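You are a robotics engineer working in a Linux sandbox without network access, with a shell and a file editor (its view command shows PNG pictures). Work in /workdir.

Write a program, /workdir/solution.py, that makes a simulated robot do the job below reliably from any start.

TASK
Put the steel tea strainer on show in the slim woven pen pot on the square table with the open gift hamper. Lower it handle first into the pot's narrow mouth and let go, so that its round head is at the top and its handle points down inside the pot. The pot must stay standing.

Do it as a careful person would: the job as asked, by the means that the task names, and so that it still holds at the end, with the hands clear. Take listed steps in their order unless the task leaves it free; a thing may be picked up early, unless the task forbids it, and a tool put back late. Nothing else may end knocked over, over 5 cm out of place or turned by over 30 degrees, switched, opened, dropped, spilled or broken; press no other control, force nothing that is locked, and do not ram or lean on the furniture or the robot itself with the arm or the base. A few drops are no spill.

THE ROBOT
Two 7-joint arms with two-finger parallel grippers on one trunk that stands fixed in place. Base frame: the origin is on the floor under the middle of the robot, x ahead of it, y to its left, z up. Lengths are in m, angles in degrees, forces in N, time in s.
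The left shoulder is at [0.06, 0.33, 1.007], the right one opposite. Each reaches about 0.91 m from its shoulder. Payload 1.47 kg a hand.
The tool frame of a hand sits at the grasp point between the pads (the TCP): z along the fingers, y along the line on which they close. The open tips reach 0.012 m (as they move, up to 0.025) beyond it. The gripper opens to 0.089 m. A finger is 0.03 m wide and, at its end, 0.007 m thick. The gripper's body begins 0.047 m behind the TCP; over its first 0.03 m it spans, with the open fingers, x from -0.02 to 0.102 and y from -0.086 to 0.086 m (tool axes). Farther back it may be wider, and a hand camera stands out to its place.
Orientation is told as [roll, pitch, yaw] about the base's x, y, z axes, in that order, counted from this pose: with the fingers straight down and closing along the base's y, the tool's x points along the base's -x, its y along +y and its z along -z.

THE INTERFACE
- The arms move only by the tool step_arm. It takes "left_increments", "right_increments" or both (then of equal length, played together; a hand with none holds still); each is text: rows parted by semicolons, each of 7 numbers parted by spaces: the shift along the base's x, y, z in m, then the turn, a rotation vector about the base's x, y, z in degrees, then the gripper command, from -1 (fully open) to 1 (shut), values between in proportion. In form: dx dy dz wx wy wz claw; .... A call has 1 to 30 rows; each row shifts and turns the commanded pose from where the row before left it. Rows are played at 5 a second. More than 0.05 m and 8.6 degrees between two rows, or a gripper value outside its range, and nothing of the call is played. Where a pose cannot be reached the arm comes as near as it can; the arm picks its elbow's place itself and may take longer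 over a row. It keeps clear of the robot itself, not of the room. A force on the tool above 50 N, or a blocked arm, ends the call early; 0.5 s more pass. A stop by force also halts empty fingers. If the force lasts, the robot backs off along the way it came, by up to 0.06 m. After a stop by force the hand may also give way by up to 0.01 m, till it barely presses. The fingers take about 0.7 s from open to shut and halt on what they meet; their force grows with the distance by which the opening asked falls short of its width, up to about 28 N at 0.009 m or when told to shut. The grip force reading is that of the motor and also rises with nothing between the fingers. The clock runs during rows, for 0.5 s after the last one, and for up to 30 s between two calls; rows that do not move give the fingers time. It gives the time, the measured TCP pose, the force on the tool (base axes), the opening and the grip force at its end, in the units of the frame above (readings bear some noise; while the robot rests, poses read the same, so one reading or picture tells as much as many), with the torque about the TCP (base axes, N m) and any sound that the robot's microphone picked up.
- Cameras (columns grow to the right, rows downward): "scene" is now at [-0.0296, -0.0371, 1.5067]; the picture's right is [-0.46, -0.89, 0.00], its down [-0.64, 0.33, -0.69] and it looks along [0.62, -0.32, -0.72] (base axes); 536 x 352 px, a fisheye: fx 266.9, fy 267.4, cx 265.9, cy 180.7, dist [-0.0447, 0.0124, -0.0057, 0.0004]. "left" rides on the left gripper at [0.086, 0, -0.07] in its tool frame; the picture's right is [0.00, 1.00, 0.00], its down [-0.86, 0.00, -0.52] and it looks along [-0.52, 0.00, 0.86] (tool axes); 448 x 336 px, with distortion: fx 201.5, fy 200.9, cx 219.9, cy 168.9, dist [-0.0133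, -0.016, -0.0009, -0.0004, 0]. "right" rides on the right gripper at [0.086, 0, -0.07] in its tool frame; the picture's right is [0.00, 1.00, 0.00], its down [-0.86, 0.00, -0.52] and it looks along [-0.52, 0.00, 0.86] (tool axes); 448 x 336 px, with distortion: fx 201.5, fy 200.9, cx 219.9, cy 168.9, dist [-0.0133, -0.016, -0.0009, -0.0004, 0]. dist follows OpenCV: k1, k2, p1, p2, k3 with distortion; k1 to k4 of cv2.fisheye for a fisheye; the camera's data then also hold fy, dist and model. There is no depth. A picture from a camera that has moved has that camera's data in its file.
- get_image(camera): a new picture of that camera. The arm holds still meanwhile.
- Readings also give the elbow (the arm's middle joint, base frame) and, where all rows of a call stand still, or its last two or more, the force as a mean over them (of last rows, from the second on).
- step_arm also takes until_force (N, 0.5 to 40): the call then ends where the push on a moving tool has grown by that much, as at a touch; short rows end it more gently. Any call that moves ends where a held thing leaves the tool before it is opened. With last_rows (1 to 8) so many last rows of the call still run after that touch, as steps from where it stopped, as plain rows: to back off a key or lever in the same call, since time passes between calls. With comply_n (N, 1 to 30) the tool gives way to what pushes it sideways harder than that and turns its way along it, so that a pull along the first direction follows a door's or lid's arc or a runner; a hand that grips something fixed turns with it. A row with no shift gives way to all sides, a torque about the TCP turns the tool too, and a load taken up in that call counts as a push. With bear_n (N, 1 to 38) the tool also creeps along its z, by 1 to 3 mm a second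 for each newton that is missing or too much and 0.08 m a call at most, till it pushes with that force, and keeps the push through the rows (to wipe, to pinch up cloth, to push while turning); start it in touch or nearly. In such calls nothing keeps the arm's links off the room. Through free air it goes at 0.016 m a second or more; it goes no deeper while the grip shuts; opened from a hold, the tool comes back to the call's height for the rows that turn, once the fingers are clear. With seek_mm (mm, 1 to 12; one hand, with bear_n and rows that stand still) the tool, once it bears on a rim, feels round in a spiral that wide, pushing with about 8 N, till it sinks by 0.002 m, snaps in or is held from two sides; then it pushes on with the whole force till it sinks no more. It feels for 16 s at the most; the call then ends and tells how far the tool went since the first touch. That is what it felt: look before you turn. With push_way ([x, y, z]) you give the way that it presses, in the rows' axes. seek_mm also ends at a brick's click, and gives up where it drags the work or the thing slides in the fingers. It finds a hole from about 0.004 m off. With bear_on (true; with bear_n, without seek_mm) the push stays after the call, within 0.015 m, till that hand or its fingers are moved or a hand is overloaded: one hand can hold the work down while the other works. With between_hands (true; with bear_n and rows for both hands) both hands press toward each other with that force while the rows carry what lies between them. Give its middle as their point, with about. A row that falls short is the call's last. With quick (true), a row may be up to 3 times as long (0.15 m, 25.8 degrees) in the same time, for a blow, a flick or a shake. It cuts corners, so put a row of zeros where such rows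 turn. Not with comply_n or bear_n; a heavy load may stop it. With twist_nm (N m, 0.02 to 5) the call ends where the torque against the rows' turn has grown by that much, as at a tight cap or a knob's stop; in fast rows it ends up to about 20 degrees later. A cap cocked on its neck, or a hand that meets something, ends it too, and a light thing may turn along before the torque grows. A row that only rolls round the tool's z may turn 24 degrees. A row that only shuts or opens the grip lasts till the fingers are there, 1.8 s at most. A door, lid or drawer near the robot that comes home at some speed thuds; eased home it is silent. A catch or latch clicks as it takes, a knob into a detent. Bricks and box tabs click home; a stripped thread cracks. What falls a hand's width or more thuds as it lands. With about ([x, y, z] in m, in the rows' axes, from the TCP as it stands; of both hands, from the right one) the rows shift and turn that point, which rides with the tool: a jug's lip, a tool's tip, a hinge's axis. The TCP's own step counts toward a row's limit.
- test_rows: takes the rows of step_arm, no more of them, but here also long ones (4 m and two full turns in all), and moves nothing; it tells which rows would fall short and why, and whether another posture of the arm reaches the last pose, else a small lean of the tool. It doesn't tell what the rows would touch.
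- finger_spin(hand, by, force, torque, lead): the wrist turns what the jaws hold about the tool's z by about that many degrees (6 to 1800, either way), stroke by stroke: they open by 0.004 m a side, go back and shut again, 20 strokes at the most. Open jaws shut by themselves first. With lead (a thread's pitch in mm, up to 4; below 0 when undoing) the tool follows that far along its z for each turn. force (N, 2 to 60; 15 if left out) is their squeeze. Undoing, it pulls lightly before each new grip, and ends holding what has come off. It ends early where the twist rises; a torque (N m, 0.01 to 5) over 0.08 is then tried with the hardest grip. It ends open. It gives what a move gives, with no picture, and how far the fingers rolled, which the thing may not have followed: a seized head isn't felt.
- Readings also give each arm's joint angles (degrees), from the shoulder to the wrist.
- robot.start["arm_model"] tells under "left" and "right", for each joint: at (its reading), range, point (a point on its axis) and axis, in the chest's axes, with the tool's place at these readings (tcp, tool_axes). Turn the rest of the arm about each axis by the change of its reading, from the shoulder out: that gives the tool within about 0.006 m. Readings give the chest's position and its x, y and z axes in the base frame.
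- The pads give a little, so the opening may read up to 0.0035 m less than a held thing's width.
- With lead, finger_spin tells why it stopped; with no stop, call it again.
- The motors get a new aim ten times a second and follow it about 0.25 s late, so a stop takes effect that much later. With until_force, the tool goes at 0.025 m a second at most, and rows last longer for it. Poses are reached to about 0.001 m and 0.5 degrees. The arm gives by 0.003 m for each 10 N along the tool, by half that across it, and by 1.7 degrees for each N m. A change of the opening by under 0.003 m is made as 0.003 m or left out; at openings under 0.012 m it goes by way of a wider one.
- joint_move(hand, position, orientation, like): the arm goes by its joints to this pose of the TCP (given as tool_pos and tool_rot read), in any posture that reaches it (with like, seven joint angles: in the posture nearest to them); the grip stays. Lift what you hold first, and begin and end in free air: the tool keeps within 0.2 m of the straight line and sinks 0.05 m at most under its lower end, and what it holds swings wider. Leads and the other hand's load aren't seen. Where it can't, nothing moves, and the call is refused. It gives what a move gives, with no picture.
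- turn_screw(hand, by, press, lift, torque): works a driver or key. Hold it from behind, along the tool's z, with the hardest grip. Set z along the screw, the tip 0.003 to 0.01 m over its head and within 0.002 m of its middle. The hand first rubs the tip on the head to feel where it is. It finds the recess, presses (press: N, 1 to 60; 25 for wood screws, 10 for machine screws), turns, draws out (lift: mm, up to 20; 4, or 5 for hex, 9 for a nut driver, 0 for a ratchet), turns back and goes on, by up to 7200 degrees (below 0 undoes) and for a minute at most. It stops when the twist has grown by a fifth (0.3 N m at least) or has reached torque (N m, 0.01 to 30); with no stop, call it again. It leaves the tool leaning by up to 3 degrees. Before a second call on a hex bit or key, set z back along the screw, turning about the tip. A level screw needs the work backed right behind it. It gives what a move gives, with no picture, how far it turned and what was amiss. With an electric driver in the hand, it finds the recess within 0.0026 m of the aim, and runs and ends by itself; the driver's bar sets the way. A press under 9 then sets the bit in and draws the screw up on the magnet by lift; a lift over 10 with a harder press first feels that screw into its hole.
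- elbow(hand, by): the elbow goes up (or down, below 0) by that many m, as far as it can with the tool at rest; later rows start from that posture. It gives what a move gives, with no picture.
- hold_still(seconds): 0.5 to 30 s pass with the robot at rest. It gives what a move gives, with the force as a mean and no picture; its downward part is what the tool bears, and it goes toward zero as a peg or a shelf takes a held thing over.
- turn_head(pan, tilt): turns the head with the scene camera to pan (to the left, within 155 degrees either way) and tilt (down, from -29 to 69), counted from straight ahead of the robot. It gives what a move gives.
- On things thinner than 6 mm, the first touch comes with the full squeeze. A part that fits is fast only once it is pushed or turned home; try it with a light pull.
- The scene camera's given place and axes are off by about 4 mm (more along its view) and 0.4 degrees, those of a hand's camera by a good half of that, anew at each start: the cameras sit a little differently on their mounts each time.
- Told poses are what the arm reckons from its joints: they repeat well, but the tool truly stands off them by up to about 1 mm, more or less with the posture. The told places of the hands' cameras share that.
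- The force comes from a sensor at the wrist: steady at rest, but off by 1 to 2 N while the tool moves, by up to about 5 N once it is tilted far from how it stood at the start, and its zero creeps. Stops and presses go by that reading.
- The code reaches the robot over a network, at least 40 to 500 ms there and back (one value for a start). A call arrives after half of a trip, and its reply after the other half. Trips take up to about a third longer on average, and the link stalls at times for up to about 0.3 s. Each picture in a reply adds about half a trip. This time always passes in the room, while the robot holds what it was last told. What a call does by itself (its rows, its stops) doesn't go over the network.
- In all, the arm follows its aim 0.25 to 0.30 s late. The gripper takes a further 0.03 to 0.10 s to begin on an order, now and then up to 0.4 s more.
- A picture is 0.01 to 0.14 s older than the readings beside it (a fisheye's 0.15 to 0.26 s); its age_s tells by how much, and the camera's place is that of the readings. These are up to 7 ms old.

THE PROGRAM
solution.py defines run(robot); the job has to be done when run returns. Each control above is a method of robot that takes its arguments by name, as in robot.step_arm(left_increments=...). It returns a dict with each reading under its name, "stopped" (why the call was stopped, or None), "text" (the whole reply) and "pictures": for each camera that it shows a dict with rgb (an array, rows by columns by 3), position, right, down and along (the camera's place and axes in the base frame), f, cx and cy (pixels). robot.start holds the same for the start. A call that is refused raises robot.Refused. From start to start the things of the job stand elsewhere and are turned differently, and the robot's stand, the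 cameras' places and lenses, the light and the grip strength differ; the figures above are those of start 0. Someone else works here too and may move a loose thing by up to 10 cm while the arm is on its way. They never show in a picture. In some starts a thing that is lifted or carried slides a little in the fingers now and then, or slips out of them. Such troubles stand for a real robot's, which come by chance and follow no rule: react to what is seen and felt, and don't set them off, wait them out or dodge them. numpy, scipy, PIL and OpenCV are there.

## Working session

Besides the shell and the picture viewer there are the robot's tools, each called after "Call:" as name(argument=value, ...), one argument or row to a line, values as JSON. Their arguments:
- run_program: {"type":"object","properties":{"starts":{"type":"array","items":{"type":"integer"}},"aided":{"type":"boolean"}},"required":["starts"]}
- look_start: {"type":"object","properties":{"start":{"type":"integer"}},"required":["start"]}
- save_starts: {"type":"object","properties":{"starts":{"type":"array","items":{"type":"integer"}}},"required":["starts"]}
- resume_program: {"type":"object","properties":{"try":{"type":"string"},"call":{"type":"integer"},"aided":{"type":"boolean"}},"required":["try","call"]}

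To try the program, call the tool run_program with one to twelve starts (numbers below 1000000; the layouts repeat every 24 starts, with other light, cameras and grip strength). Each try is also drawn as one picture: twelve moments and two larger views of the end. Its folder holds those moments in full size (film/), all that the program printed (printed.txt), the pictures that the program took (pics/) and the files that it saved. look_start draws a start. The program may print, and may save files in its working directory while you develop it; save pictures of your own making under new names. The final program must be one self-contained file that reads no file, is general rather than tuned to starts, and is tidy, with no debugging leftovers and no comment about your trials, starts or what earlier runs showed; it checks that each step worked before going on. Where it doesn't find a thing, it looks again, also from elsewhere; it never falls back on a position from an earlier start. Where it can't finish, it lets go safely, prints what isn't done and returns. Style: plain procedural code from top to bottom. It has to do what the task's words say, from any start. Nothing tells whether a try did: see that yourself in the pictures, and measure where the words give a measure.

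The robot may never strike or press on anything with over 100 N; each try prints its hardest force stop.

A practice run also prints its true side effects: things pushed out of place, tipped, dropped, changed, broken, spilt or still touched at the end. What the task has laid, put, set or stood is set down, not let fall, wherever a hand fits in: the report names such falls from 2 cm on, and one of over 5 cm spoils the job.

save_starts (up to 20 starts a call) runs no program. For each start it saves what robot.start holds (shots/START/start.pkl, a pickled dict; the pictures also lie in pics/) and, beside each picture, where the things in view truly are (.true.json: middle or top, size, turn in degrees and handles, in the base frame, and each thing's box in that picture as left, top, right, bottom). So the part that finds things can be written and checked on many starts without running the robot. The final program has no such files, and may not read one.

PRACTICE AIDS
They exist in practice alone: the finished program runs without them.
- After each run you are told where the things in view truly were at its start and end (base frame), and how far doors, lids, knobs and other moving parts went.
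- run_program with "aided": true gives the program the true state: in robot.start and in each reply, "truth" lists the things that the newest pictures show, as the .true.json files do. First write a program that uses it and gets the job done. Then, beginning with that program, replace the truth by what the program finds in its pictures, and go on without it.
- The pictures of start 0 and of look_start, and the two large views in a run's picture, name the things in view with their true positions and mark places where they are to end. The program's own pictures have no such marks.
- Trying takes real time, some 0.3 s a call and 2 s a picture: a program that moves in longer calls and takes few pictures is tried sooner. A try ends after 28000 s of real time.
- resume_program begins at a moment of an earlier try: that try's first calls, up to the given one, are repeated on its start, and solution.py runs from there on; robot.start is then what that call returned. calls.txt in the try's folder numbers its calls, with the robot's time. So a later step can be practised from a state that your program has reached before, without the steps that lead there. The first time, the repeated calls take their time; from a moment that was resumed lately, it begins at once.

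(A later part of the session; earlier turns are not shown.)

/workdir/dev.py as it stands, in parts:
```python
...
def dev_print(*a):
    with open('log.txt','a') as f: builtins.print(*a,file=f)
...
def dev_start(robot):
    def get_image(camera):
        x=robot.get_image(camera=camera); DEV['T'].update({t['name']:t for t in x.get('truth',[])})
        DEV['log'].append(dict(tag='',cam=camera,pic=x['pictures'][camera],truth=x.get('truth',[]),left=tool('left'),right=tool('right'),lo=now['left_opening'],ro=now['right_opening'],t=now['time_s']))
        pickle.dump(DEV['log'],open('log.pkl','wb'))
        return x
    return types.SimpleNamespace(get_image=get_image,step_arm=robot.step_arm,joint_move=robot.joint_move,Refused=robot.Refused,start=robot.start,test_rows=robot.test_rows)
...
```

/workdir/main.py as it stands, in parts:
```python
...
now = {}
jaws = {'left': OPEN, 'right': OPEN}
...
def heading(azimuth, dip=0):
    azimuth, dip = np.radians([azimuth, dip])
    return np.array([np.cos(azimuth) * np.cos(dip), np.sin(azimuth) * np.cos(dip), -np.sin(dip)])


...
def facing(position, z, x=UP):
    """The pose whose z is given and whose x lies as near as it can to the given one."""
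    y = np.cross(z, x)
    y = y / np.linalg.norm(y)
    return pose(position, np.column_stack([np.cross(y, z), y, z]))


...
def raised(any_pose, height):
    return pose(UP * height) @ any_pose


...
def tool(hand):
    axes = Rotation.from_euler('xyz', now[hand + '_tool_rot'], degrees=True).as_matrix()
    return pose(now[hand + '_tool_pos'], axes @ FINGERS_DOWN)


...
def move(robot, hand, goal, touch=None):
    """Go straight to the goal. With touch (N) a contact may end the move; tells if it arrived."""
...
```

```bash
cd /workdir && grep TOUCH runs/019*/log.txt; cat runs/019*/log.txt | head -50; cat runs/017_start10/log.txt | head -80
```

```text
TOUCH 25 0.0394 [0.0, 0.05, -0.03] [0.4, 0.1, 0.1]
TOUCH 25 0.0393 [-0.03, 0.01, -0.03] [0.3, 0.2, -0.2]
TOUCH 25 0.0394 [0.0, 0.06, -0.06] [0.5, 0.2, 0.1]
TOUCH 25 0.0394 [-0.01, 0.04, -0.05] [0.5, 0.1, -0.1]
TOUCH 25 0.0385 [0.0, 0.07, -0.07] [0.9, 0.1, 0.0]
TOUCH 25 0.0384 [0.01, 0.06, -0.04] [0.7, 0.0, 0.1]
TOUCH 20 0.0458 [0.03, 0.07, -0.04] [0.3, 0.3, 0.6]
TOUCH 20 0.0458 [0.03, 0.1, -0.04] [0.0, 0.3, 0.7]
TOUCH 20 0.0456 [0.04, 0.09, -0.02] [-0.1, 0.4, 0.6]
TOUCH 20 0.0455 [0.04, 0.06, -0.05] [0.3, 0.6, 0.4]
TOUCH 15 0.0515 [0.02, 0.08, -0.07] [0.6, 0.3, 0.3]
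TOUCH 15 0.0513 [0.06, 0.09, -0.04] [0.3, 0.4, 0.8]
TOUCH 10 0.0561 [0.16, 0.23, -0.03] [-0.7, 0.8, 3.2]
TOUCH 10 0.0563 [0.1, 0.16, -0.03] [-0.1, 0.4, 1.8]
  l 96.0 [0.6403, 0.0792, 0.6723] [-8, 76, 20, 104, -40, -51, 87] 0.0296 [0.3, 0.1, 0.0] 
  l 97.5 [0.6411, 0.0795, 0.6654] [-8, 77, 20, 103, -40, -50, 87] 0.0296 [0.4, 0.1, 0.1] stopped in row 5 (left hand): the force on the tool changed by as much as was asked; the c
TOUCH 25 0.0394 [0.0, 0.05, -0.03] [0.4, 0.1, 0.1]
  l 98.6 [0.6412, 0.0795, 0.6653] [-8, 77, 20, 103, -40, -50, 87] 0.0296 [0.3, 0.2, -0.2] stopped in row 2 (left hand): the force on the tool changed by as much as was asked; the c
TOUCH 25 0.0393 [-0.03, 0.01, -0.03] [0.3, 0.2, -0.2]
  l 100.5 [0.6396, 0.0795, 0.6792] [-8, 74, 20, 105, -40, -50, 87] 0.0296 [0.5, 0.3, -0.1] 
  l 101.5 [0.6404, 0.079, 0.6718] [-8, 76, 20, 104, -40, -51, 86] 0.0296 [0.4, 0.2, 0.0] 
  l 102.9 [0.6406, 0.0794, 0.6654] [-8, 77, 20, 103, -40, -51, 86] 0.0296 [0.5, 0.2, 0.1] stopped in row 4 (left hand): the force on the tool changed by as much as was asked; the c
TOUCH 25 0.0394 [0.0, 0.06, -0.06] [0.5, 0.2, 0.1]
  l 104.0 [0.6406, 0.0793, 0.6654] [-8, 77, 20, 103, -40, -51, 86] 0.0296 [0.5, 0.1, -0.1] stopped in row 2 (left hand): the force on the tool changed by as much as was asked; the c
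TOUCH 25 0.0394 [-0.01, 0.04, -0.05] [0.5, 0.1, -0.1]
  l 105.8 [0.6396, 0.0789, 0.6789] [-9, 75, 21, 105, -39, -50, 87] 0.0296 [0.5, 0.0, -0.2] 
  l 106.9 [0.6402, 0.0796, 0.6717] [-9, 76, 21, 104, -40, -50, 86] 0.0296 [0.6, 0.2, -0.2] 
  l 108.3 [0.6406, 0.0798, 0.6645] [-9, 77, 21, 103, -40, -50, 86] 0.0296 [0.9, 0.1, 0.0] stopped in row 4 (left hand): the force on the tool changed by as much as was asked; the c
TOUCH 25 0.0385 [0.0, 0.07, -0.07] [0.9, 0.1, 0.0]
  l 109.5 [0.6407, 0.0798, 0.6644] [-9, 77, 21, 103, -40, -50, 86] 0.0296 [0.7, 0.0, 0.1] stopped in row 2 (left hand): the force on the tool changed by as much as was asked; the c
TOUCH 25 0.0384 [0.01, 0.06, -0.04] [0.7, 0.0, 0.1]
  l 111.3 [0.6403, 0.0794, 0.6789] [-9, 75, 21, 105, -39, -50, 86] 0.0296 [0.6, 0.1, -0.2] 
  l 112.4 [0.6402, 0.0791, 0.6721] [-10, 81, 22, 101, -44, -54, 86] 0.0296 [0.7, 0.0, 0.0] 
  l 113.4 [0.6402, 0.0792, 0.6718] [-10, 80, 22, 101, -43, -54, 86] 0.0296 [0.3, 0.3, 0.6] stopped in row 2 (left hand): the force on the tool changed by as much as was asked; the c
TOUCH 20 0.0458 [0.03, 0.07, -0.04] [0.3, 0.3, 0.6]
  l 114.5 [0.64, 0.0792, 0.6718] [-10, 81, 22, 101, -44, -54, 86] 0.0296 [0.0, 0.3, 0.7] stopped in row 2 (left hand): the force on the tool changed by as much as was asked; the c
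TOUCH 20 0.0458 [0.03, 0.1, -0.04] [0.0, 0.3, 0.7]
  l 115.9 [0.6404, 0.0788, 0.6792] [-11, 79, 22, 102, -43, -54, 86] 0.0296 [0.6, 0.1, -0.1] 
  l 117.0 [0.6404, 0.0795, 0.6718] [-10, 81, 22, 101, -42, -55, 85] 0.0296 [0.7, -0.1, 1.0] 
  l 118.0 [0.64, 0.0796, 0.6716] [-10, 81, 22, 101, -42, -55, 85] 0.0296 [-0.1, 0.4, 0.6] stopped in row 2 (left hand): the force on the tool changed by as much as was asked; the c
TOUCH 20 0.0456 [0.04, 0.09, -0.02] [-0.1, 0.4, 0.6]
  l 119.1 [0.6401, 0.0796, 0.6715] [-10, 81, 22, 101, -42, -55, 85] 0.0296 [0.3, 0.6, 0.4] stopped in row 2 (left hand): the force on the tool changed by as much as was asked; the c
TOUCH 20 0.0455 [0.04, 0.06, -0.05] [0.3, 0.6, 0.4]
  l 120.5 [0.6411, 0.0794, 0.6788] [-11, 80, 23, 102, -43, -54, 86] 0.0296 [0.4, 0.2, -0.1] 
  l 121.6 [0.64, 0.0795, 0.6797] [-12, 84, 23, 98, -47, -58, 86] 0.0296 [0.4, 0.1, 0.1] 
  l 122.8 [0.6402, 0.08, 0.6775] [-12, 84, 23, 98, -47, -58, 86] 0.0296 [0.6, 0.3, 0.3] stopped in row 3 (left hand): the force on the tool changed by as much as was asked; the c
TOUCH 15 0.0515 [0.02, 0.08, -0.07] [0.6, 0.3, 0.3]
  l 123.8 [0.6407, 0.0797, 0.6773] [-12, 84, 24, 98, -47, -58, 86] 0.0296 [0.3, 0.4, 0.8] stopped in row 2 (left hand): the force on the tool changed by as much as was asked; the c
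TOUCH 15 0.0513 [0.06, 0.09, -0.04] [0.3, 0.4, 0.8]
  l 124.9 [0.6405, 0.0786, 0.6796] [-12, 84, 24, 98, -46, -58, 85] 0.0296 [0.5, 0.3, 0.0] 
  l 125.9 [0.6406, 0.0794, 0.6819] [-12, 88, 24, 94, -50, -61, 87] 0.0291 [-0.2, 1.6, 6.1] 
  l 127.0 [0.6403, 0.0796, 0.6821] [-12, 88, 25, 94, -50, -61, 87] 0.0296 [-0.7, 0.8, 3.2] stopped in row 2 (left hand): the force on the tool changed by as much as was asked; the c
TOUCH 10 0.0561 [0.16, 0.23, -0.03] [-0.7, 0.8, 3.2]
  l 128.1 [0.6397, 0.0797, 0.6823] [-12, 88, 25, 95, -50, -61, 87] 0.0296 [-0.1, 0.4, 1.8] stopped in row 3 (left hand): the force on the tool changed by as much as was asked; the c
TOUCH 10 0.0563 [0.1, 0.16, -0.03] [-0.1, 0.4, 1.8]
  l 129.4 [0.6405, 0.0784, 0.6821] [-12, 88, 24, 94, -50, -61, 86] 0.0288 [-2.1, 0.0, 7.8] 
  l 130.6 [0.6411, 0.079, 0.6819] [-12, 88, 25, 94, -51, -61, 87] 0.0284 [-2.4, 0.0, 12.0] 
posture left 33.0 [-80.  18.  92. 129. -38.  15.  19.]
  l 4.3 [0.6197, 0.1997, 0.9991] [-80, 18, 92, 129, -38, 14, 19] 0.0888 [0.4, 0.0, -0.1] 
posture right 38.0 [-78.  25.  92. 127. -52.  20.  29.]
  r 8.9 [0.6201, -0.1993, 1.0002] [-78, 24, 92, 127, -50, 19, 28] 0.0888 [0.0, -0.3, -0.2] 
  l 9.9 [0.6201, 0.2, 1.0001] [-80, 18, 92, 129, -37, 15, 19] 0.0888 [0.3, 0.2, -0.1] 
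  r 11.1 [0.6196, -0.2008, 0.9999] [-79, 24, 92, 128, -51, 18, 28] 0.0888 [-0.3, -0.3, 0.1] 
  l 12.7 [0.6197, 0.2707, 1.0001] [-90, 26, 96, 130, -40, 17, 11] 0.0888 [0.3, 0.1, 0.0] 
  r 14.3 [0.6196, -0.2703, 0.9998] [-89, 32, 95, 129, -51, 22, 19] 0.0888 [-0.4, -0.1, 0.2] 
  l 16.1 [0.6907, 0.2303, 0.9996] [-57, 27, 69, 114, -40, 19, 15] 0.0888 [0.5, -0.1, 0.1] 
  r 17.9 [0.6901, -0.2296, 1.0001] [-60, 32, 74, 113, -51, 24, 21] 0.0888 [-0.2, -0.1, -0.1] 
POT survey 0.66 [ 0.67  -0.125  0.748] err [0. 4. 3.]
FIT survey 0.79 [0.605 0.041 0.663] [ 0.69  0.68 -0.24] 0.54 0.68 err ring [2 2 2] tip [2 0 2]
posture left 25.0 [-78.  25.  92. 127. -52.  20.  29.]
  l 30.7 [0.6199, 0.2002, 1.0] [-78, 24, 92, 127, -51, 19, 28] 0.0888 [0.5, -0.3, 0.2] 
posture right 23.0 [-83.  11.  95. 130. -18.  11.   5.]
  r 32.6 [0.6201, -0.2, 0.9994] [-82, 12, 94, 130, -20, 12, 6] 0.0888 [-0.2, -0.2, 0.2] 
  l 35.8 [0.5828, 0.1403, 0.7714] [-23, 36, 33, 131, -34, -10, 80] 0.0888 [0.5, 0.2, 0.0] 
FIT stop 0 [0.604 0.04  0.663] [ 0.69  0.68 -0.24] 0.66 0.78 err ring [0 2 2] tip [0 0 2]
FIT   all [0.604 0.039 0.662] [ 0.69  0.68 -0.24] 0.63 0.77 err ring [0 1 1] tip [ 0 -1  1]
  l 37.8 [0.5963, 0.1231, 0.705] [-11, 55, 18, 124, -36, -39, 75] 0.0888 [0.5, 0.1, -0.1] 
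FIT stop 1 [0.605 0.042 0.66 ] [ 0.73  0.64 -0.24] 0.12 -0.01 err ring [ 6 34 -1] tip [ 5 18  0]
SETBACK the strainer is not where it was
  l 39.3 [0.596, 0.1231, 0.7049] [-11, 55, 18, 124, -36, -39, 75] 0.0888 [0.5, 0.1, 0.1] 
  l 45.0 [0.5581, 0.1613, 0.7496] [-19, 44, 19, 137, -42, -40, 77] 0.0888 [0.4, 0.3, -0.1] 
  l 54.2 [0.5579, 0.1618, 0.9619] [-39, 14, 38, 124, -107, -30, 158] 0.0888 [0.2, 0.2, -0.2] 
  r 55.3 [0.6199, -0.2003, 1.0001] [-83, 12, 95, 130, -20, 12, 6] 0.0888 [-0.2, -0.1, 0.0] 
  r 56.5 [0.6199, -0.2003, 1.0001] [-83, 12, 95, 130, -20, 12, 6] 0.0888 [-0.1, 0.2, 0.0] 
posture left 38.0 [-78.  25.  92. 127. -52.  20.  29.]
  l 59.9 [0.62, 0.1997, 1.0001] [-78, 24, 92, 127, -50, 19, 28] 0.0888 [0.3, 0.2, 0.0] 
posture right 33.0 [-80.  18.  92. 129. -38.  15.  19.]
  r 61.2 [0.6197, -0.1999, 1.0003] [-80, 18, 92, 129, -37, 14, 18] 0.0888 [-0.5, -0.1, 0.3] 
  l 62.2 [0.6198, 0.2007, 0.9999] [-78, 25, 92, 127, -50, 19, 28] 0.0888 [0.4, 0.2, 0.1] 
  r 63.5 [0.6197, -0.2001, 1.0001] [-80, 17, 92, 129, -37, 14, 19] 0.0888 [-0.6, 0.1, 0.1] 
  l 65.0 [0.6198, 0.2698, 1.0002] [-89, 32, 95, 129, -51, 21, 19] 0.0888 [0.6, 0.3, -0.2] 
  r 66.6 [0.6198, -0.2708, 1.0] [-91, 26, 96, 130, -40, 17, 11] 0.0888 [-0.5, -0.2, 0.4] 
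  l 68.6 [0.6901, 0.2305, 0.9992] [-61, 32, 74, 113, -51, 23, 22] 0.0888 [0.4, 0.2, -0.1] 
  r 70.4 [0.6897, -0.229, 0.9997] [-57, 26, 69, 114, -40, 19, 14] 0.0888 [-0.3, -0.2, 0.1] 
POT survey 0.63 [ 0.67  -0.125  0.748] err [0. 4. 3.]
FIT survey 0.72 [0.629 0.018 0.665] [ 0.65  0.72 -0.24] 0.57 0.45 err ring [3 1 4] tip [3 2 4]
posture left 31.0 [-78.  23.  91. 127. -49.  18.  27.]
  l 82.1 [0.6201, 0.2001, 0.9995] [-78, 23, 91, 128, -48, 18, 26] 0.0888 [0.3, 0.2, -0.1] 
posture right 22.0 [-83.  11.  95. 130. -18.  11.   5.]
  r 83.7 [0.6197, -0.1999, 0.9999] [-83, 12, 95, 131, -19, 11, 6] 0.0888 [-0.1, -0.1, -0.1] 
  l 87.2 [0.6006, 0.1145, 0.7741] [-11, 35, 25, 126, -34, -10, 89] 0.0888 [0.3, 0.0, -0.1] 
FIT stop 0 [0.626 0.014 0.664] [ 0.64  0.73 -0.24] 0.60 0.24 err ring [-1  0  3] tip [-1  2  3]
FIT   all [0.626 0.017 0.661] [ 0.67  0.7  -0.24] 0.65 0.21 err ring [1 2 0] tip [ 1 -3  0]
  l 89.4 [0.6166, 0.0999, 0.7015] [-2, 56, 12, 119, -35, -40, 83] 0.0888 [0.5, 0.1, -0.3] 
FIT stop 1 [0.627 0.02  0.658] [ 0.72  0.65 -0.24] 0.64 0.28 err ring [ 5  3 -3] tip [  4 -11  -2]
FIT   all [0.626 0.016 0.659] [ 0.7   0.67 -0.24] 0.57 -0.01 err ring [ 1  2 -1] tip [ 1 -8 -1]
  l 91.6 [0.6166, 0.0999, 0.7019] [-2, 56, 12, 119, -35, -40, 83] 0.0296 [0.2, 0.1, -0.3] 
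  l 93.3 [0.6458, 0.0773, 0.6683] [-8, 77, 20, 101, -43, -49, 89] 0.0296 [0.3, 0.3, 0.0] 
FIT stop 2 [0.626 0.013 0.662] [ 0.66  0.71 -0.24] 0.54 0.28 err ring [-2 -1  0] tip [-2 -2  0]
FIT   all [0.627 0.015 0.661] [ 0.66  0.71 -0.24] 0.49 0.10 err ring [0 0 0] tip [ 0 -2  0]
  l 95.0 [0.6433, 0.0766, 0.6695] [-7, 76, 20, 104, -36, -51, 86] 0.0296 [0.4, 0.2, -0.2] 
  l 96.3 [0.6437, 0.0768, 0.6661] [-7, 76, 20, 103, -36, -51, 86] 0.0296 [0.7, 0.2, 0.2] stopped in row 4 (left hand): the force on the tool changed by as much as was asked; the c
ground 0.0078
  l 97.3 [0.6438, 0.0764, 0.6676] [-7, 77, 20, 103, -36, -52, 86] 0.0296 [0.5, 0.4, -0.1] 
  l 100.2 [0.6651, 0.0564, 0.6674] [-5, 79, 22, 97, -35, -48, 86] 0.0296 [0.3, 0.3, -0.1] 
HOLD before [ 0.0593 -0.0084  0.0309] 0.49 0.0296
  l 101.6 [0.6651, 0.0564, 0.6673] [-5, 79, 22, 97, -35, -48, 86] 0.0032 [0.4, 0.4, -0.1] 
  l 103.1 [0.6646, 0.0571, 0.7274] [-6, 68, 23, 106, -33, -47, 87] 0.0027 [0.6, 0.0, -0.5] 
HOLD lifted [ 0.063  -0.0009  0.0362] 0.52 0.0027
  l 106.7 [0.6245, 0.0231, 0.8103] [-28, 85, 52, 117, -36, -52, 131] 0.0027 [0.5, 0.4, -0.1] 
  r 109.2 [0.563, -0.0483, 0.8895] [-24, 47, 45, 140, -23, -57, -28] 0.0888 [-0.2, -0.1, -0.4] 
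FIT offer [0.63  0.015 0.866] [-0.02  0.02 -1.  ] 0.63 err ring [-3  0 -2] tip [-17  60   0]
lean -2
  r 111.5 [0.5914, -0.0245, 0.9025] [-22, 33, 49, 133, -12, -27, -21] 0.0888 [-0.4, 0.1, 0.0] 
FIT offer [0.629 0.016 0.866] [-0.01  0.01 -1.  ] 0.72 err ring [-3 -1  0] tip [-17  60   1]
  r 114.8 [0.6075, -0.0054, 0.8856] [-15, 36, 44, 128, -9, -27, -23] 0.0888 [-0.8, -0.1, -0.2] 
FIT offer [0.629 0.015 0.866] [-0.02  0.01 -1.  ] 0.74 err ring [-3  0 -2] tip [-17  60   0]
  r 117.9 [0.6255, 0.0112, 0.8698] [-10, 41, 40, 122, -8, -27, -25] 0.0888 [-0.2, -0.1, -0.1] 
FIT offer [0.629 0.015 0.866] [-0.03  0.03 -1.  ] 0.68 err ring [-3 -1 -1] tip [-19  64   1]
  r 119.2 [0.6254, 0.0115, 0.8694] [-10, 42, 41, 122, -8, -27, -24] 0.0888 [-0.3, -0.1, -0.3] 
  r 120.8 [0.626, 0.012, 0.87] [-10, 41, 41, 122, -7, -26, -24] 0.0668 [-0.2, -0.4, 0.5] 
  l 122.3 [0.6245, 0.0232, 0.8101] [-28, 85, 53, 117, -36, -52, 131] 0.04 [0.3, 0.2, 0.0] 
  l 123.9 [0.568, 0.0796, 0.82] [-38, 79, 49, 133, -41, -58, 131] 0.04 [0.3, 0.1, 0.3] 
  r 125.6 [0.6256, 0.0121, 0.9696] [-20, 29, 52, 123, -8, -14, -18] 0.066 [-0.6, -0.2, -0.5] 
  r 128.1 [0.5534, -0.1675, 0.9657] [-83, 42, 89, 146, -34, -6, -23] 0.066 [-0.2, -0.1, -0.1] 
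  l 129.8 [0.568, 0.0793, 0.9082] [-42, 64, 58, 141, -31, -55, 134] 0.04 [0.4, 0.2, 0.1] 
  l 133.8 [0.5314, 0.0047, 0.8983] [-16, 38, 38, 139, -34, -49, 76] 0.0888 [0.4, 0.0, -0.1] 
```

```bash
cd /workdir && cat > x1.py <<'EOF'

def run(robot):
    now.update(robot.start); robot=dev_start(robot)
    jaws['left']=0.03
    p=tool('left')[:3,3]-0.004*heading(-45); p[2]=0.675
    for dip,roll,w in ((25,14,.03),(25,7,.03),(25,0,.03),(30,14,.03),(30,7,.03),(35,14,.03),(20,7,.03),(20,0,.03),(15,0,.03),(25,14,.02),(25,7,.02),(20,0,.02)):
        T=facing(p,heading(-45,dip),heading(45,roll)); jaws['left']=w
        move(robot,'left',raised(T,0.004))
        move(robot,'left',raised(T,-0.03),touch=2.5)
        move(robot,'left',raised(T,-0.03),touch=2.5)
        dev_print('TOUCH',dip,roll,w,'%.4f'%(tool('left')[2,3]-0.626),now['left_torque'],now['left_force'])
        move(robot,'left',raised(T,0.004),touch=20)
EOF
cat main.py dev.py x1.py > solution.py
```

```text
(no output)
```

Call:
resume_program(
  try="017_start10",
  call=54,
  aided=true,
)

```text
start 10: the program ran to its end; ended at 171 s after 48 calls; force stops 0; side effects: none; picture: runs/020_start10/film.png
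truly, at the start (base frame, m): tea strainer middle [0.636, 0.07, 0.65], turned -135.0 degrees; woven pen pot middle [0.67, -0.129, 0.683], turned -54.0 degrees; agarbatti stick middle [0.576, -0.053, 0.712], turned -135.0 degrees; incense box middle [0.735, -0.206, 0.737], turned -143.0 degrees; snack jar middle [0.828, 0.125, 0.717], turned -170.0 degrees; snack jar middle [0.814, 0.048, 0.718], turned -162.0 degrees; oval woven mat middle [0.626, 0.035, 0.623], turned -135.0 degrees; incense box middle [0.882, 0.024, 0.756], turned -115.0 degrees; snack jar middle [0.892, 0.091, 0.736], turned -178.0 degrees; incense holder middle [0.57, -0.059, 0.641], turned -135.0 degrees; snack jar middle [0.797, -0.078, 0.726], turned -146.0 degrees; spice jar middle [0.853, -0.032, 0.725], turned -154.0 degrees; hamper insert middle [0.84, 0.012, 0.654], turned -102.0 degrees
truly, at the end (base frame, m): tea strainer middle [0.665, 0.041, 0.65], turned -136.0 degrees; woven pen pot middle [0.67, -0.129, 0.683], turned -54.0 degrees; oval woven mat middle [0.633, 0.03, 0.623], turned -138.0 degrees; agarbatti stick middle [0.579, -0.055, 0.712], turned -138.0 degrees; incense holder middle [0.572, -0.061, 0.641], turned -138.0 degrees; snack jar middle [0.814, 0.048, 0.718], turned -162.0 degrees; snack jar middle [0.828, 0.125, 0.717], turned -170.0 degrees; hamper insert middle [0.84, 0.012, 0.654], turned -102.0 degrees; snack jar middle [0.797, -0.078, 0.726], turned -146.0 degrees; display table middle [0.777, -0.032, 0.31], turned -135.0 degrees; hamper box middle [0.866, 0.007, 0.672], turned -102.0 degrees; spice jar middle [0.853, -0.032, 0.725], turned -154.0 degrees; snack jar middle [0.892, 0.091, 0.736], turned -178.0 degrees; incense box middle [0.882, 0.024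, 0.756], turned -115.0 degrees; incense box middle [0.735, -0.206, 0.737], turned -143.0 degrees; hamper lid middle [0.955, -0.012, 0.763], turned -102.0 degrees
```

```bash
cd /workdir && grep TOUCH runs/020*/log.txt
```

```text
TOUCH 25 14 0.03 0.0395 [-0.01, 0.05, -0.05] [0.5, 0.2, 0.1]
TOUCH 25 7 0.03 0.0390 [0.0, 0.05, -0.04] [0.6, 0.1, 0.0]
TOUCH 25 0 0.03 0.0394 [0.01, 0.06, -0.04] [0.7, -0.1, 0.0]
TOUCH 30 14 0.03 0.0340 [-0.01, 0.05, -0.04] [0.7, 0.3, 0.7]
TOUCH 30 7 0.03 0.0339 [-0.01, 0.03, -0.03] [0.5, 0.2, 0.8]
TOUCH 35 14 0.03 0.0341 [0.01, 0.01, -0.02] [1.0, 0.0, 0.8]
TOUCH 20 7 0.03 0.0422 [0.03, 0.07, -0.04] [0.8, -0.1, 0.2]
TOUCH 20 0 0.03 0.0423 [-0.01, 0.05, -0.09] [0.9, 0.3, 0.0]
TOUCH 15 0 0.03 0.0510 [0.0, 0.03, -0.06] [0.4, 0.5, -0.1]
TOUCH 25 14 0.02 0.0335 [-0.01, 0.03, -0.03] [0.4, 0.1, -0.1]
TOUCH 25 7 0.02 0.0324 [0.01, 0.05, -0.04] [0.5, 0.2, 0.1]
TOUCH 20 0 0.02 0.0396 [0.01, 0.07, -0.09] [0.9, 0.2, 0.1]
```

```bash
cd /workdir && for r in runs/017_start21 runs/017_start8; do echo $r; grep -B6 -A8 'HOLD before' $r/log.txt | cut -c1-150; done; grep -h 'HOLD\|ground' runs/011*/log.txt
```

```text
runs/017_start21
FIT   all [0.578 0.281 0.66 ] [ 0.69  0.68 -0.24] 0.49 0.66 err ring [ 3 -4  0] tip [ 3 -5  0]
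  l 43.3 [0.5971, 0.3429, 0.6691] [-25, 50, 6, 116, 106, 56, -65] 0.0296 [-0.1, -0.2, -0.2] 
  l 45.0 [0.598, 0.3422, 0.6592] [-25, 52, 6, 115, 106, 56, -65] 0.0296 [0.0, 0.0, 1.1] stopped in row 5 (left hand): the force on the tool changed by
ground 0.0017
  l 46.0 [0.5971, 0.3423, 0.6606] [-26, 52, 6, 116, 107, 56, -66] 0.0296 [0.0, 0.1, 0.0] 
  l 48.6 [0.6134, 0.3266, 0.6611] [-24, 52, 8, 114, 108, 54, -65] 0.0296 [-0.1, -0.1, 0.1] stopped in row 11 (left hand): the force on the tool change
HOLD before [ 0.0619 -0.0085  0.0178] 0.12 0.0296
  l 50.1 [0.6133, 0.3266, 0.6609] [-24, 52, 8, 113, 108, 54, -64] 0.003 [0.0, -0.1, 0.0] 
  l 51.5 [0.6123, 0.3267, 0.7207] [-24, 42, 8, 120, 106, 53, -59] 0.003 [0.1, 0.2, -0.3] 
HOLD lifted [ 0.0607 -0.0001  0.0233] 0.02 0.003
  l 55.1 [0.575, 0.2832, 0.8118] [-36, 33, 18, 134, 111, 69, 9] 0.003 [0.2, 0.1, -0.1] 
  r 59.5 [0.5155, 0.2121, 0.8921] [46, 47, 10, 110, 12, -54, -12] 0.0888 [-1.2, 1.9, -0.9] 
FIT offer [0.596 0.261 0.87 ] [-0.23  0.24 -0.94] 0.84 err ring [-1  2 -1] tip [-4 30  3]
lean -19
  l 61.2 [0.5653, 0.2937, 0.8048] [-39, 40, 16, 133, 108, 79, 5] 0.003 [-0.1, -0.1, 0.1] 
runs/017_start8
FIT   all [ 0.772 -0.054  0.658] [ 0.69  0.68 -0.24] 0.53 0.50 err ring [ 3  1 -2] tip [ 3 -1 -2]
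  l 50.6 [0.7921, 0.0064, 0.6672] [-8, 102, 72, 60, 27, -8, -13] 0.0295 [-0.2, 0.0, -0.5] 
  l 52.5 [0.7925, 0.0068, 0.6591] [-7, 104, 74, 58, 26, -8, -14] 0.0295 [-0.1, -0.3, 0.4] stopped in row 6 (left hand): the force on the tool changed 
ground 0.0036
  l 53.8 [0.7912, 0.0061, 0.6601] [-8, 104, 74, 59, 26, -9, -14] 0.0295 [-0.2, -0.1, -0.4] 
  l 57.0 [0.8132, -0.0148, 0.6622] [5, 103, 65, 40, 28, 1, -4] 0.0295 [0.1, 0.1, 0.3] 
HOLD before [ 0.0597 -0.0094  0.0142] 0.15 0.0295
  l 58.6 [0.8131, -0.0147, 0.6621] [5, 103, 66, 40, 28, 1, -4] 0.0028 [-0.3, 0.1, -0.6] 
  l 60.2 [0.8129, -0.0146, 0.721] [-2, 93, 63, 55, 31, -5, -3] 0.0028 [-0.4, 0.0, -0.8] 
HOLD lifted [ 0.0593 -0.0005  0.0159] 0.07 0.0028
  l 64.0 [0.7697, -0.0481, 0.8097] [-14, 118, 105, 79, 15, -21, 44] 0.0028 [-0.2, -0.1, -0.8] 
  r 66.6 [0.7091, -0.1191, 0.888] [-38, 65, 51, 111, -48, -30, -20] 0.0888 [3.2, -3.5, -1.2] 
FIT offer [ 0.784 -0.06   0.866] [-0.14  0.14 -0.98] 0.70 err ring [1 1 2] tip [ 0 20 -2]
lean -11
  r 69.2 [0.749, -0.1038, 0.9015] [-39, 67, 65, 98, -44, 7, -13] 0.0888 [2.5, -2.6, -0.8] 
ground 0.0006
HOLD before [ 0.0619 -0.0042  0.0179] 0.12 0.0296
ground 0.0009
HOLD before [ 0.0618 -0.0057  0.0172] 0.12 0.0296
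HOLD lifted [0.0612 0.0016 0.0287] -0.28 0.0027
ground -0.0007
HOLD before [ 0.0584 -0.0055  0.015 ] 0.14 0.0297
HOLD lifted [ 0.0583 -0.0009  0.016 ] 0.29 0.0033
ground -0.0016
HOLD before [ 0.0606 -0.006   0.0159] 0.15 0.0296
HOLD lifted [ 0.0621 -0.0001  0.0174] 0.34 0.0032
ground 0.0010
HOLD before [ 0.0625 -0.0054  0.0174] 0.13 0.0304
HOLD lifted [ 0.0633 -0.0008  0.0191] 0.33 0.0028
ground 0.0033
HOLD before [ 0.0641 -0.0058  0.0151] 0.17 0.0296
HOLD lifted [0.0665 0.0026 0.0251] 0.01 0.003
ground 0.0045
HOLD before [ 0.0574 -0.0041  0.0153] 0.15 0.0296
HOLD lifted [0.058  0.0005 0.0168] 0.36 0.0031
ground 0.0025
HOLD before [ 0.0637 -0.0058  0.0172] 0.15 0.0295
```

```bash
cd /workdir && ls -lt | head -60; ls runs; cat runs/018_start11/log.txt | cut -c1-170 | tail -20
```

```text
total 208
drwxr-xr-x 49 agent agent  4096 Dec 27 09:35 runs
-rw-r--r--  1 agent agent 32390 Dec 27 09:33 solution.py
-rw-r--r--  1 agent agent   687 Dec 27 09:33 x1.py
-rw-r--r--  1 agent agent    94 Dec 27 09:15 t.py
-rw-r--r--  1 agent agent 28477 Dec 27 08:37 main.py
-rw-r--r--  1 agent agent 26865 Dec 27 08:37 main_v1.py
-rw-r--r--  1 agent agent   994 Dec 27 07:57 hm.py
-rw-r--r--  1 agent agent  3226 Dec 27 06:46 dev.py
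-rw-r--r--  1 agent agent  1609 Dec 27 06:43 ev.py
-rw-r--r--  1 agent agent  4485 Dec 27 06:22 vis.py
-rw-r--r--  1 agent agent  3005 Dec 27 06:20 chain.py
-rw-r--r--  1 agent agent  1001 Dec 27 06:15 data.py
-rw-r--r--  1 agent agent  1612 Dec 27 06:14 ctl.py
-rw-r--r--  1 agent agent   580 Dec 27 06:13 sheet.py
-rw-r--r--  1 agent agent   303 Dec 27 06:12 show.py
-rw-r--r--  1 agent agent   287 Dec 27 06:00 summ.sh
-rw-r--r--  1 agent agent  5716 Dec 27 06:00 aided2.py
-rw-r--r--  1 agent agent  4788 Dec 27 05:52 aided1.py
-rw-r--r--  1 agent agent  2070 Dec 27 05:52 base.py
-rw-r--r--  1 agent agent  1122 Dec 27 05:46 aid.py
-rw-r--r--  1 agent agent  1382 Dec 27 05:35 plan1.py
-rw-r--r--  1 agent agent  1857 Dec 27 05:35 kin.py
-rw-r--r--  1 agent agent   875 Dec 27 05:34 fit1.py
-rw-r--r--  1 agent agent  2180 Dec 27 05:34 lib.py
-rw-r--r--  1 agent agent   836 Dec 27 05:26 reach.py
drwxr-xr-x  2 agent agent  4096 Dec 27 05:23 pics
-rw-r--r--  1 agent agent   596 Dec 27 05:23 mont.py
-rw-r--r--  1 agent agent   717 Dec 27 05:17 tab.py
drwxr-xr-x 26 agent agent  4096 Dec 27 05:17 shots
drwxr-xr-x  3 agent agent  4096 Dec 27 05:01 start0
003_start0
004_start0
005_start1
006_start4
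007_start11
007_start3
008_start14
008_start2
008_start21
008_start23
008_start8
008_start9
009_start10
009_start12
009_start13
009_start15
009_start16
009_start17
009_start18
009_start19
009_start20
009_start5
009_start6
009_start7
010_start10
010_start5
010_start9
011_start1
011_start10
011_start11
011_start14
011_start19
011_start21
011_start22
011_start8
012_start10
013_start10
014_start21
015_start21
016_start21
017_start10
017_start11
017_start21
017_start8
018_start11
019_start10
020_start10
  l 86.1 [0.6196, 0.1998, 0.9993] [-80, 18, 92, 129, -39, 15, 20] 0.0888 [0.4, 0.5, -0.1] 
  l 90.1 [0.7582, 0.0414, 0.7616] [-1, 63, 31, 72, -27, 28, 83] 0.0888 [0.5, 0.4, -0.2] 
  l 92.0 [0.7582, 0.0416, 0.7619] [-1, 63, 31, 72, -27, 27, 84] 0.0297 [0.4, 0.3, -0.1] 
above {'centre': [0.849, 0.015, 0.65], 'yaw': -135.0, 'tilt': 3, 'foot_top_z': [0.625, 0.675], 'handles': [[0.878, 0.044, 0.64]]} 0.0
  l 94.3 [0.7816, 0.0193, 0.6992] [5, 78, 31, 54, -28, 30, 80] 0.0297 [0.5, 0.3, 0.1] 
near {'centre': [0.849, 0.015, 0.65], 'yaw': -135.0, 'tilt': 3, 'foot_top_z': [0.625, 0.675], 'handles': [[0.878, 0.044, 0.64]]} 0.0
  l 98.0 [0.7901, 0.0095, 0.6722] [10, 87, 31, 39, -27, 34, 77] 0.0297 [0.6, 0.4, 0.2] 
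in {'centre': [0.849, 0.015, 0.65], 'yaw': -135.0, 'tilt': 3, 'foot_top_z': [0.625, 0.675], 'handles': [[0.878, 0.044, 0.64]]} 0.0
  l 100.3 [0.79, 0.0095, 0.6722] [10, 87, 31, 39, -27, 34, 77] 0.0075 [0.5, 0.4, 0.1] 
shut {'centre': [0.847, 0.021, 0.655], 'yaw': -129.0, 'tilt': 17, 'foot_top_z': [0.623, 0.688], 'handles': [[0.874, 0.05, 0.646]]} 28.2
  l 102.2 [0.7909, 0.0101, 0.678] [10, 86, 31, 40, -27, 34, 78] 0.0072 [0.4, 0.1, 0.0] 
up {'centre': [0.848, 0.023, 0.663], 'yaw': -127.0, 'tilt': 17, 'foot_top_z': [0.628, 0.699], 'handles': [[0.874, 0.053, 0.656]]} 27.7
  l 104.3 [0.7554, 0.0448, 0.6791] [1, 73, 29, 68, -30, 21, 82] 0.0072 [0.6, 0.4, -0.5] 
pulled {'centre': [0.812, 0.057, 0.664], 'yaw': -128.0, 'tilt': 17, 'foot_top_z': [0.629, 0.699], 'handles': [[0.839, 0.087, 0.656]]} 27.8
  l 106.6 [0.7548, 0.0447, 0.6725] [2, 74, 28, 68, -30, 21, 83] 0.0072 [0.1, 0.5, -0.1] 
down {'centre': [0.811, 0.057, 0.657], 'yaw': -127.0, 'tilt': 17, 'foot_top_z': [0.622, 0.692], 'handles': [[0.838, 0.088, 0.649]]} 27.8
  l 108.7 [0.7546, 0.0446, 0.6723] [2, 74, 28, 68, -30, 21, 83] 0.03 [0.4, 0.5, 0.2] 
open {'centre': [0.816, 0.052, 0.65], 'yaw': -131.0, 'tilt': 3, 'foot_top_z': [0.624, 0.675], 'handles': [[0.842, 0.083, 0.64]]} 0.2
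  l 111.2 [0.7295, 0.0705, 0.7442] [-6, 59, 32, 85, -31, 20, 85] 0.0303 [0.3, 0.4, 0.1] 
away {'centre': [0.816, 0.052, 0.65], 'yaw': -131.0, 'tilt': 3, 'foot_top_z': [0.624, 0.675], 'handles': [[0.842, 0.083, 0.64]]} 0.1
```

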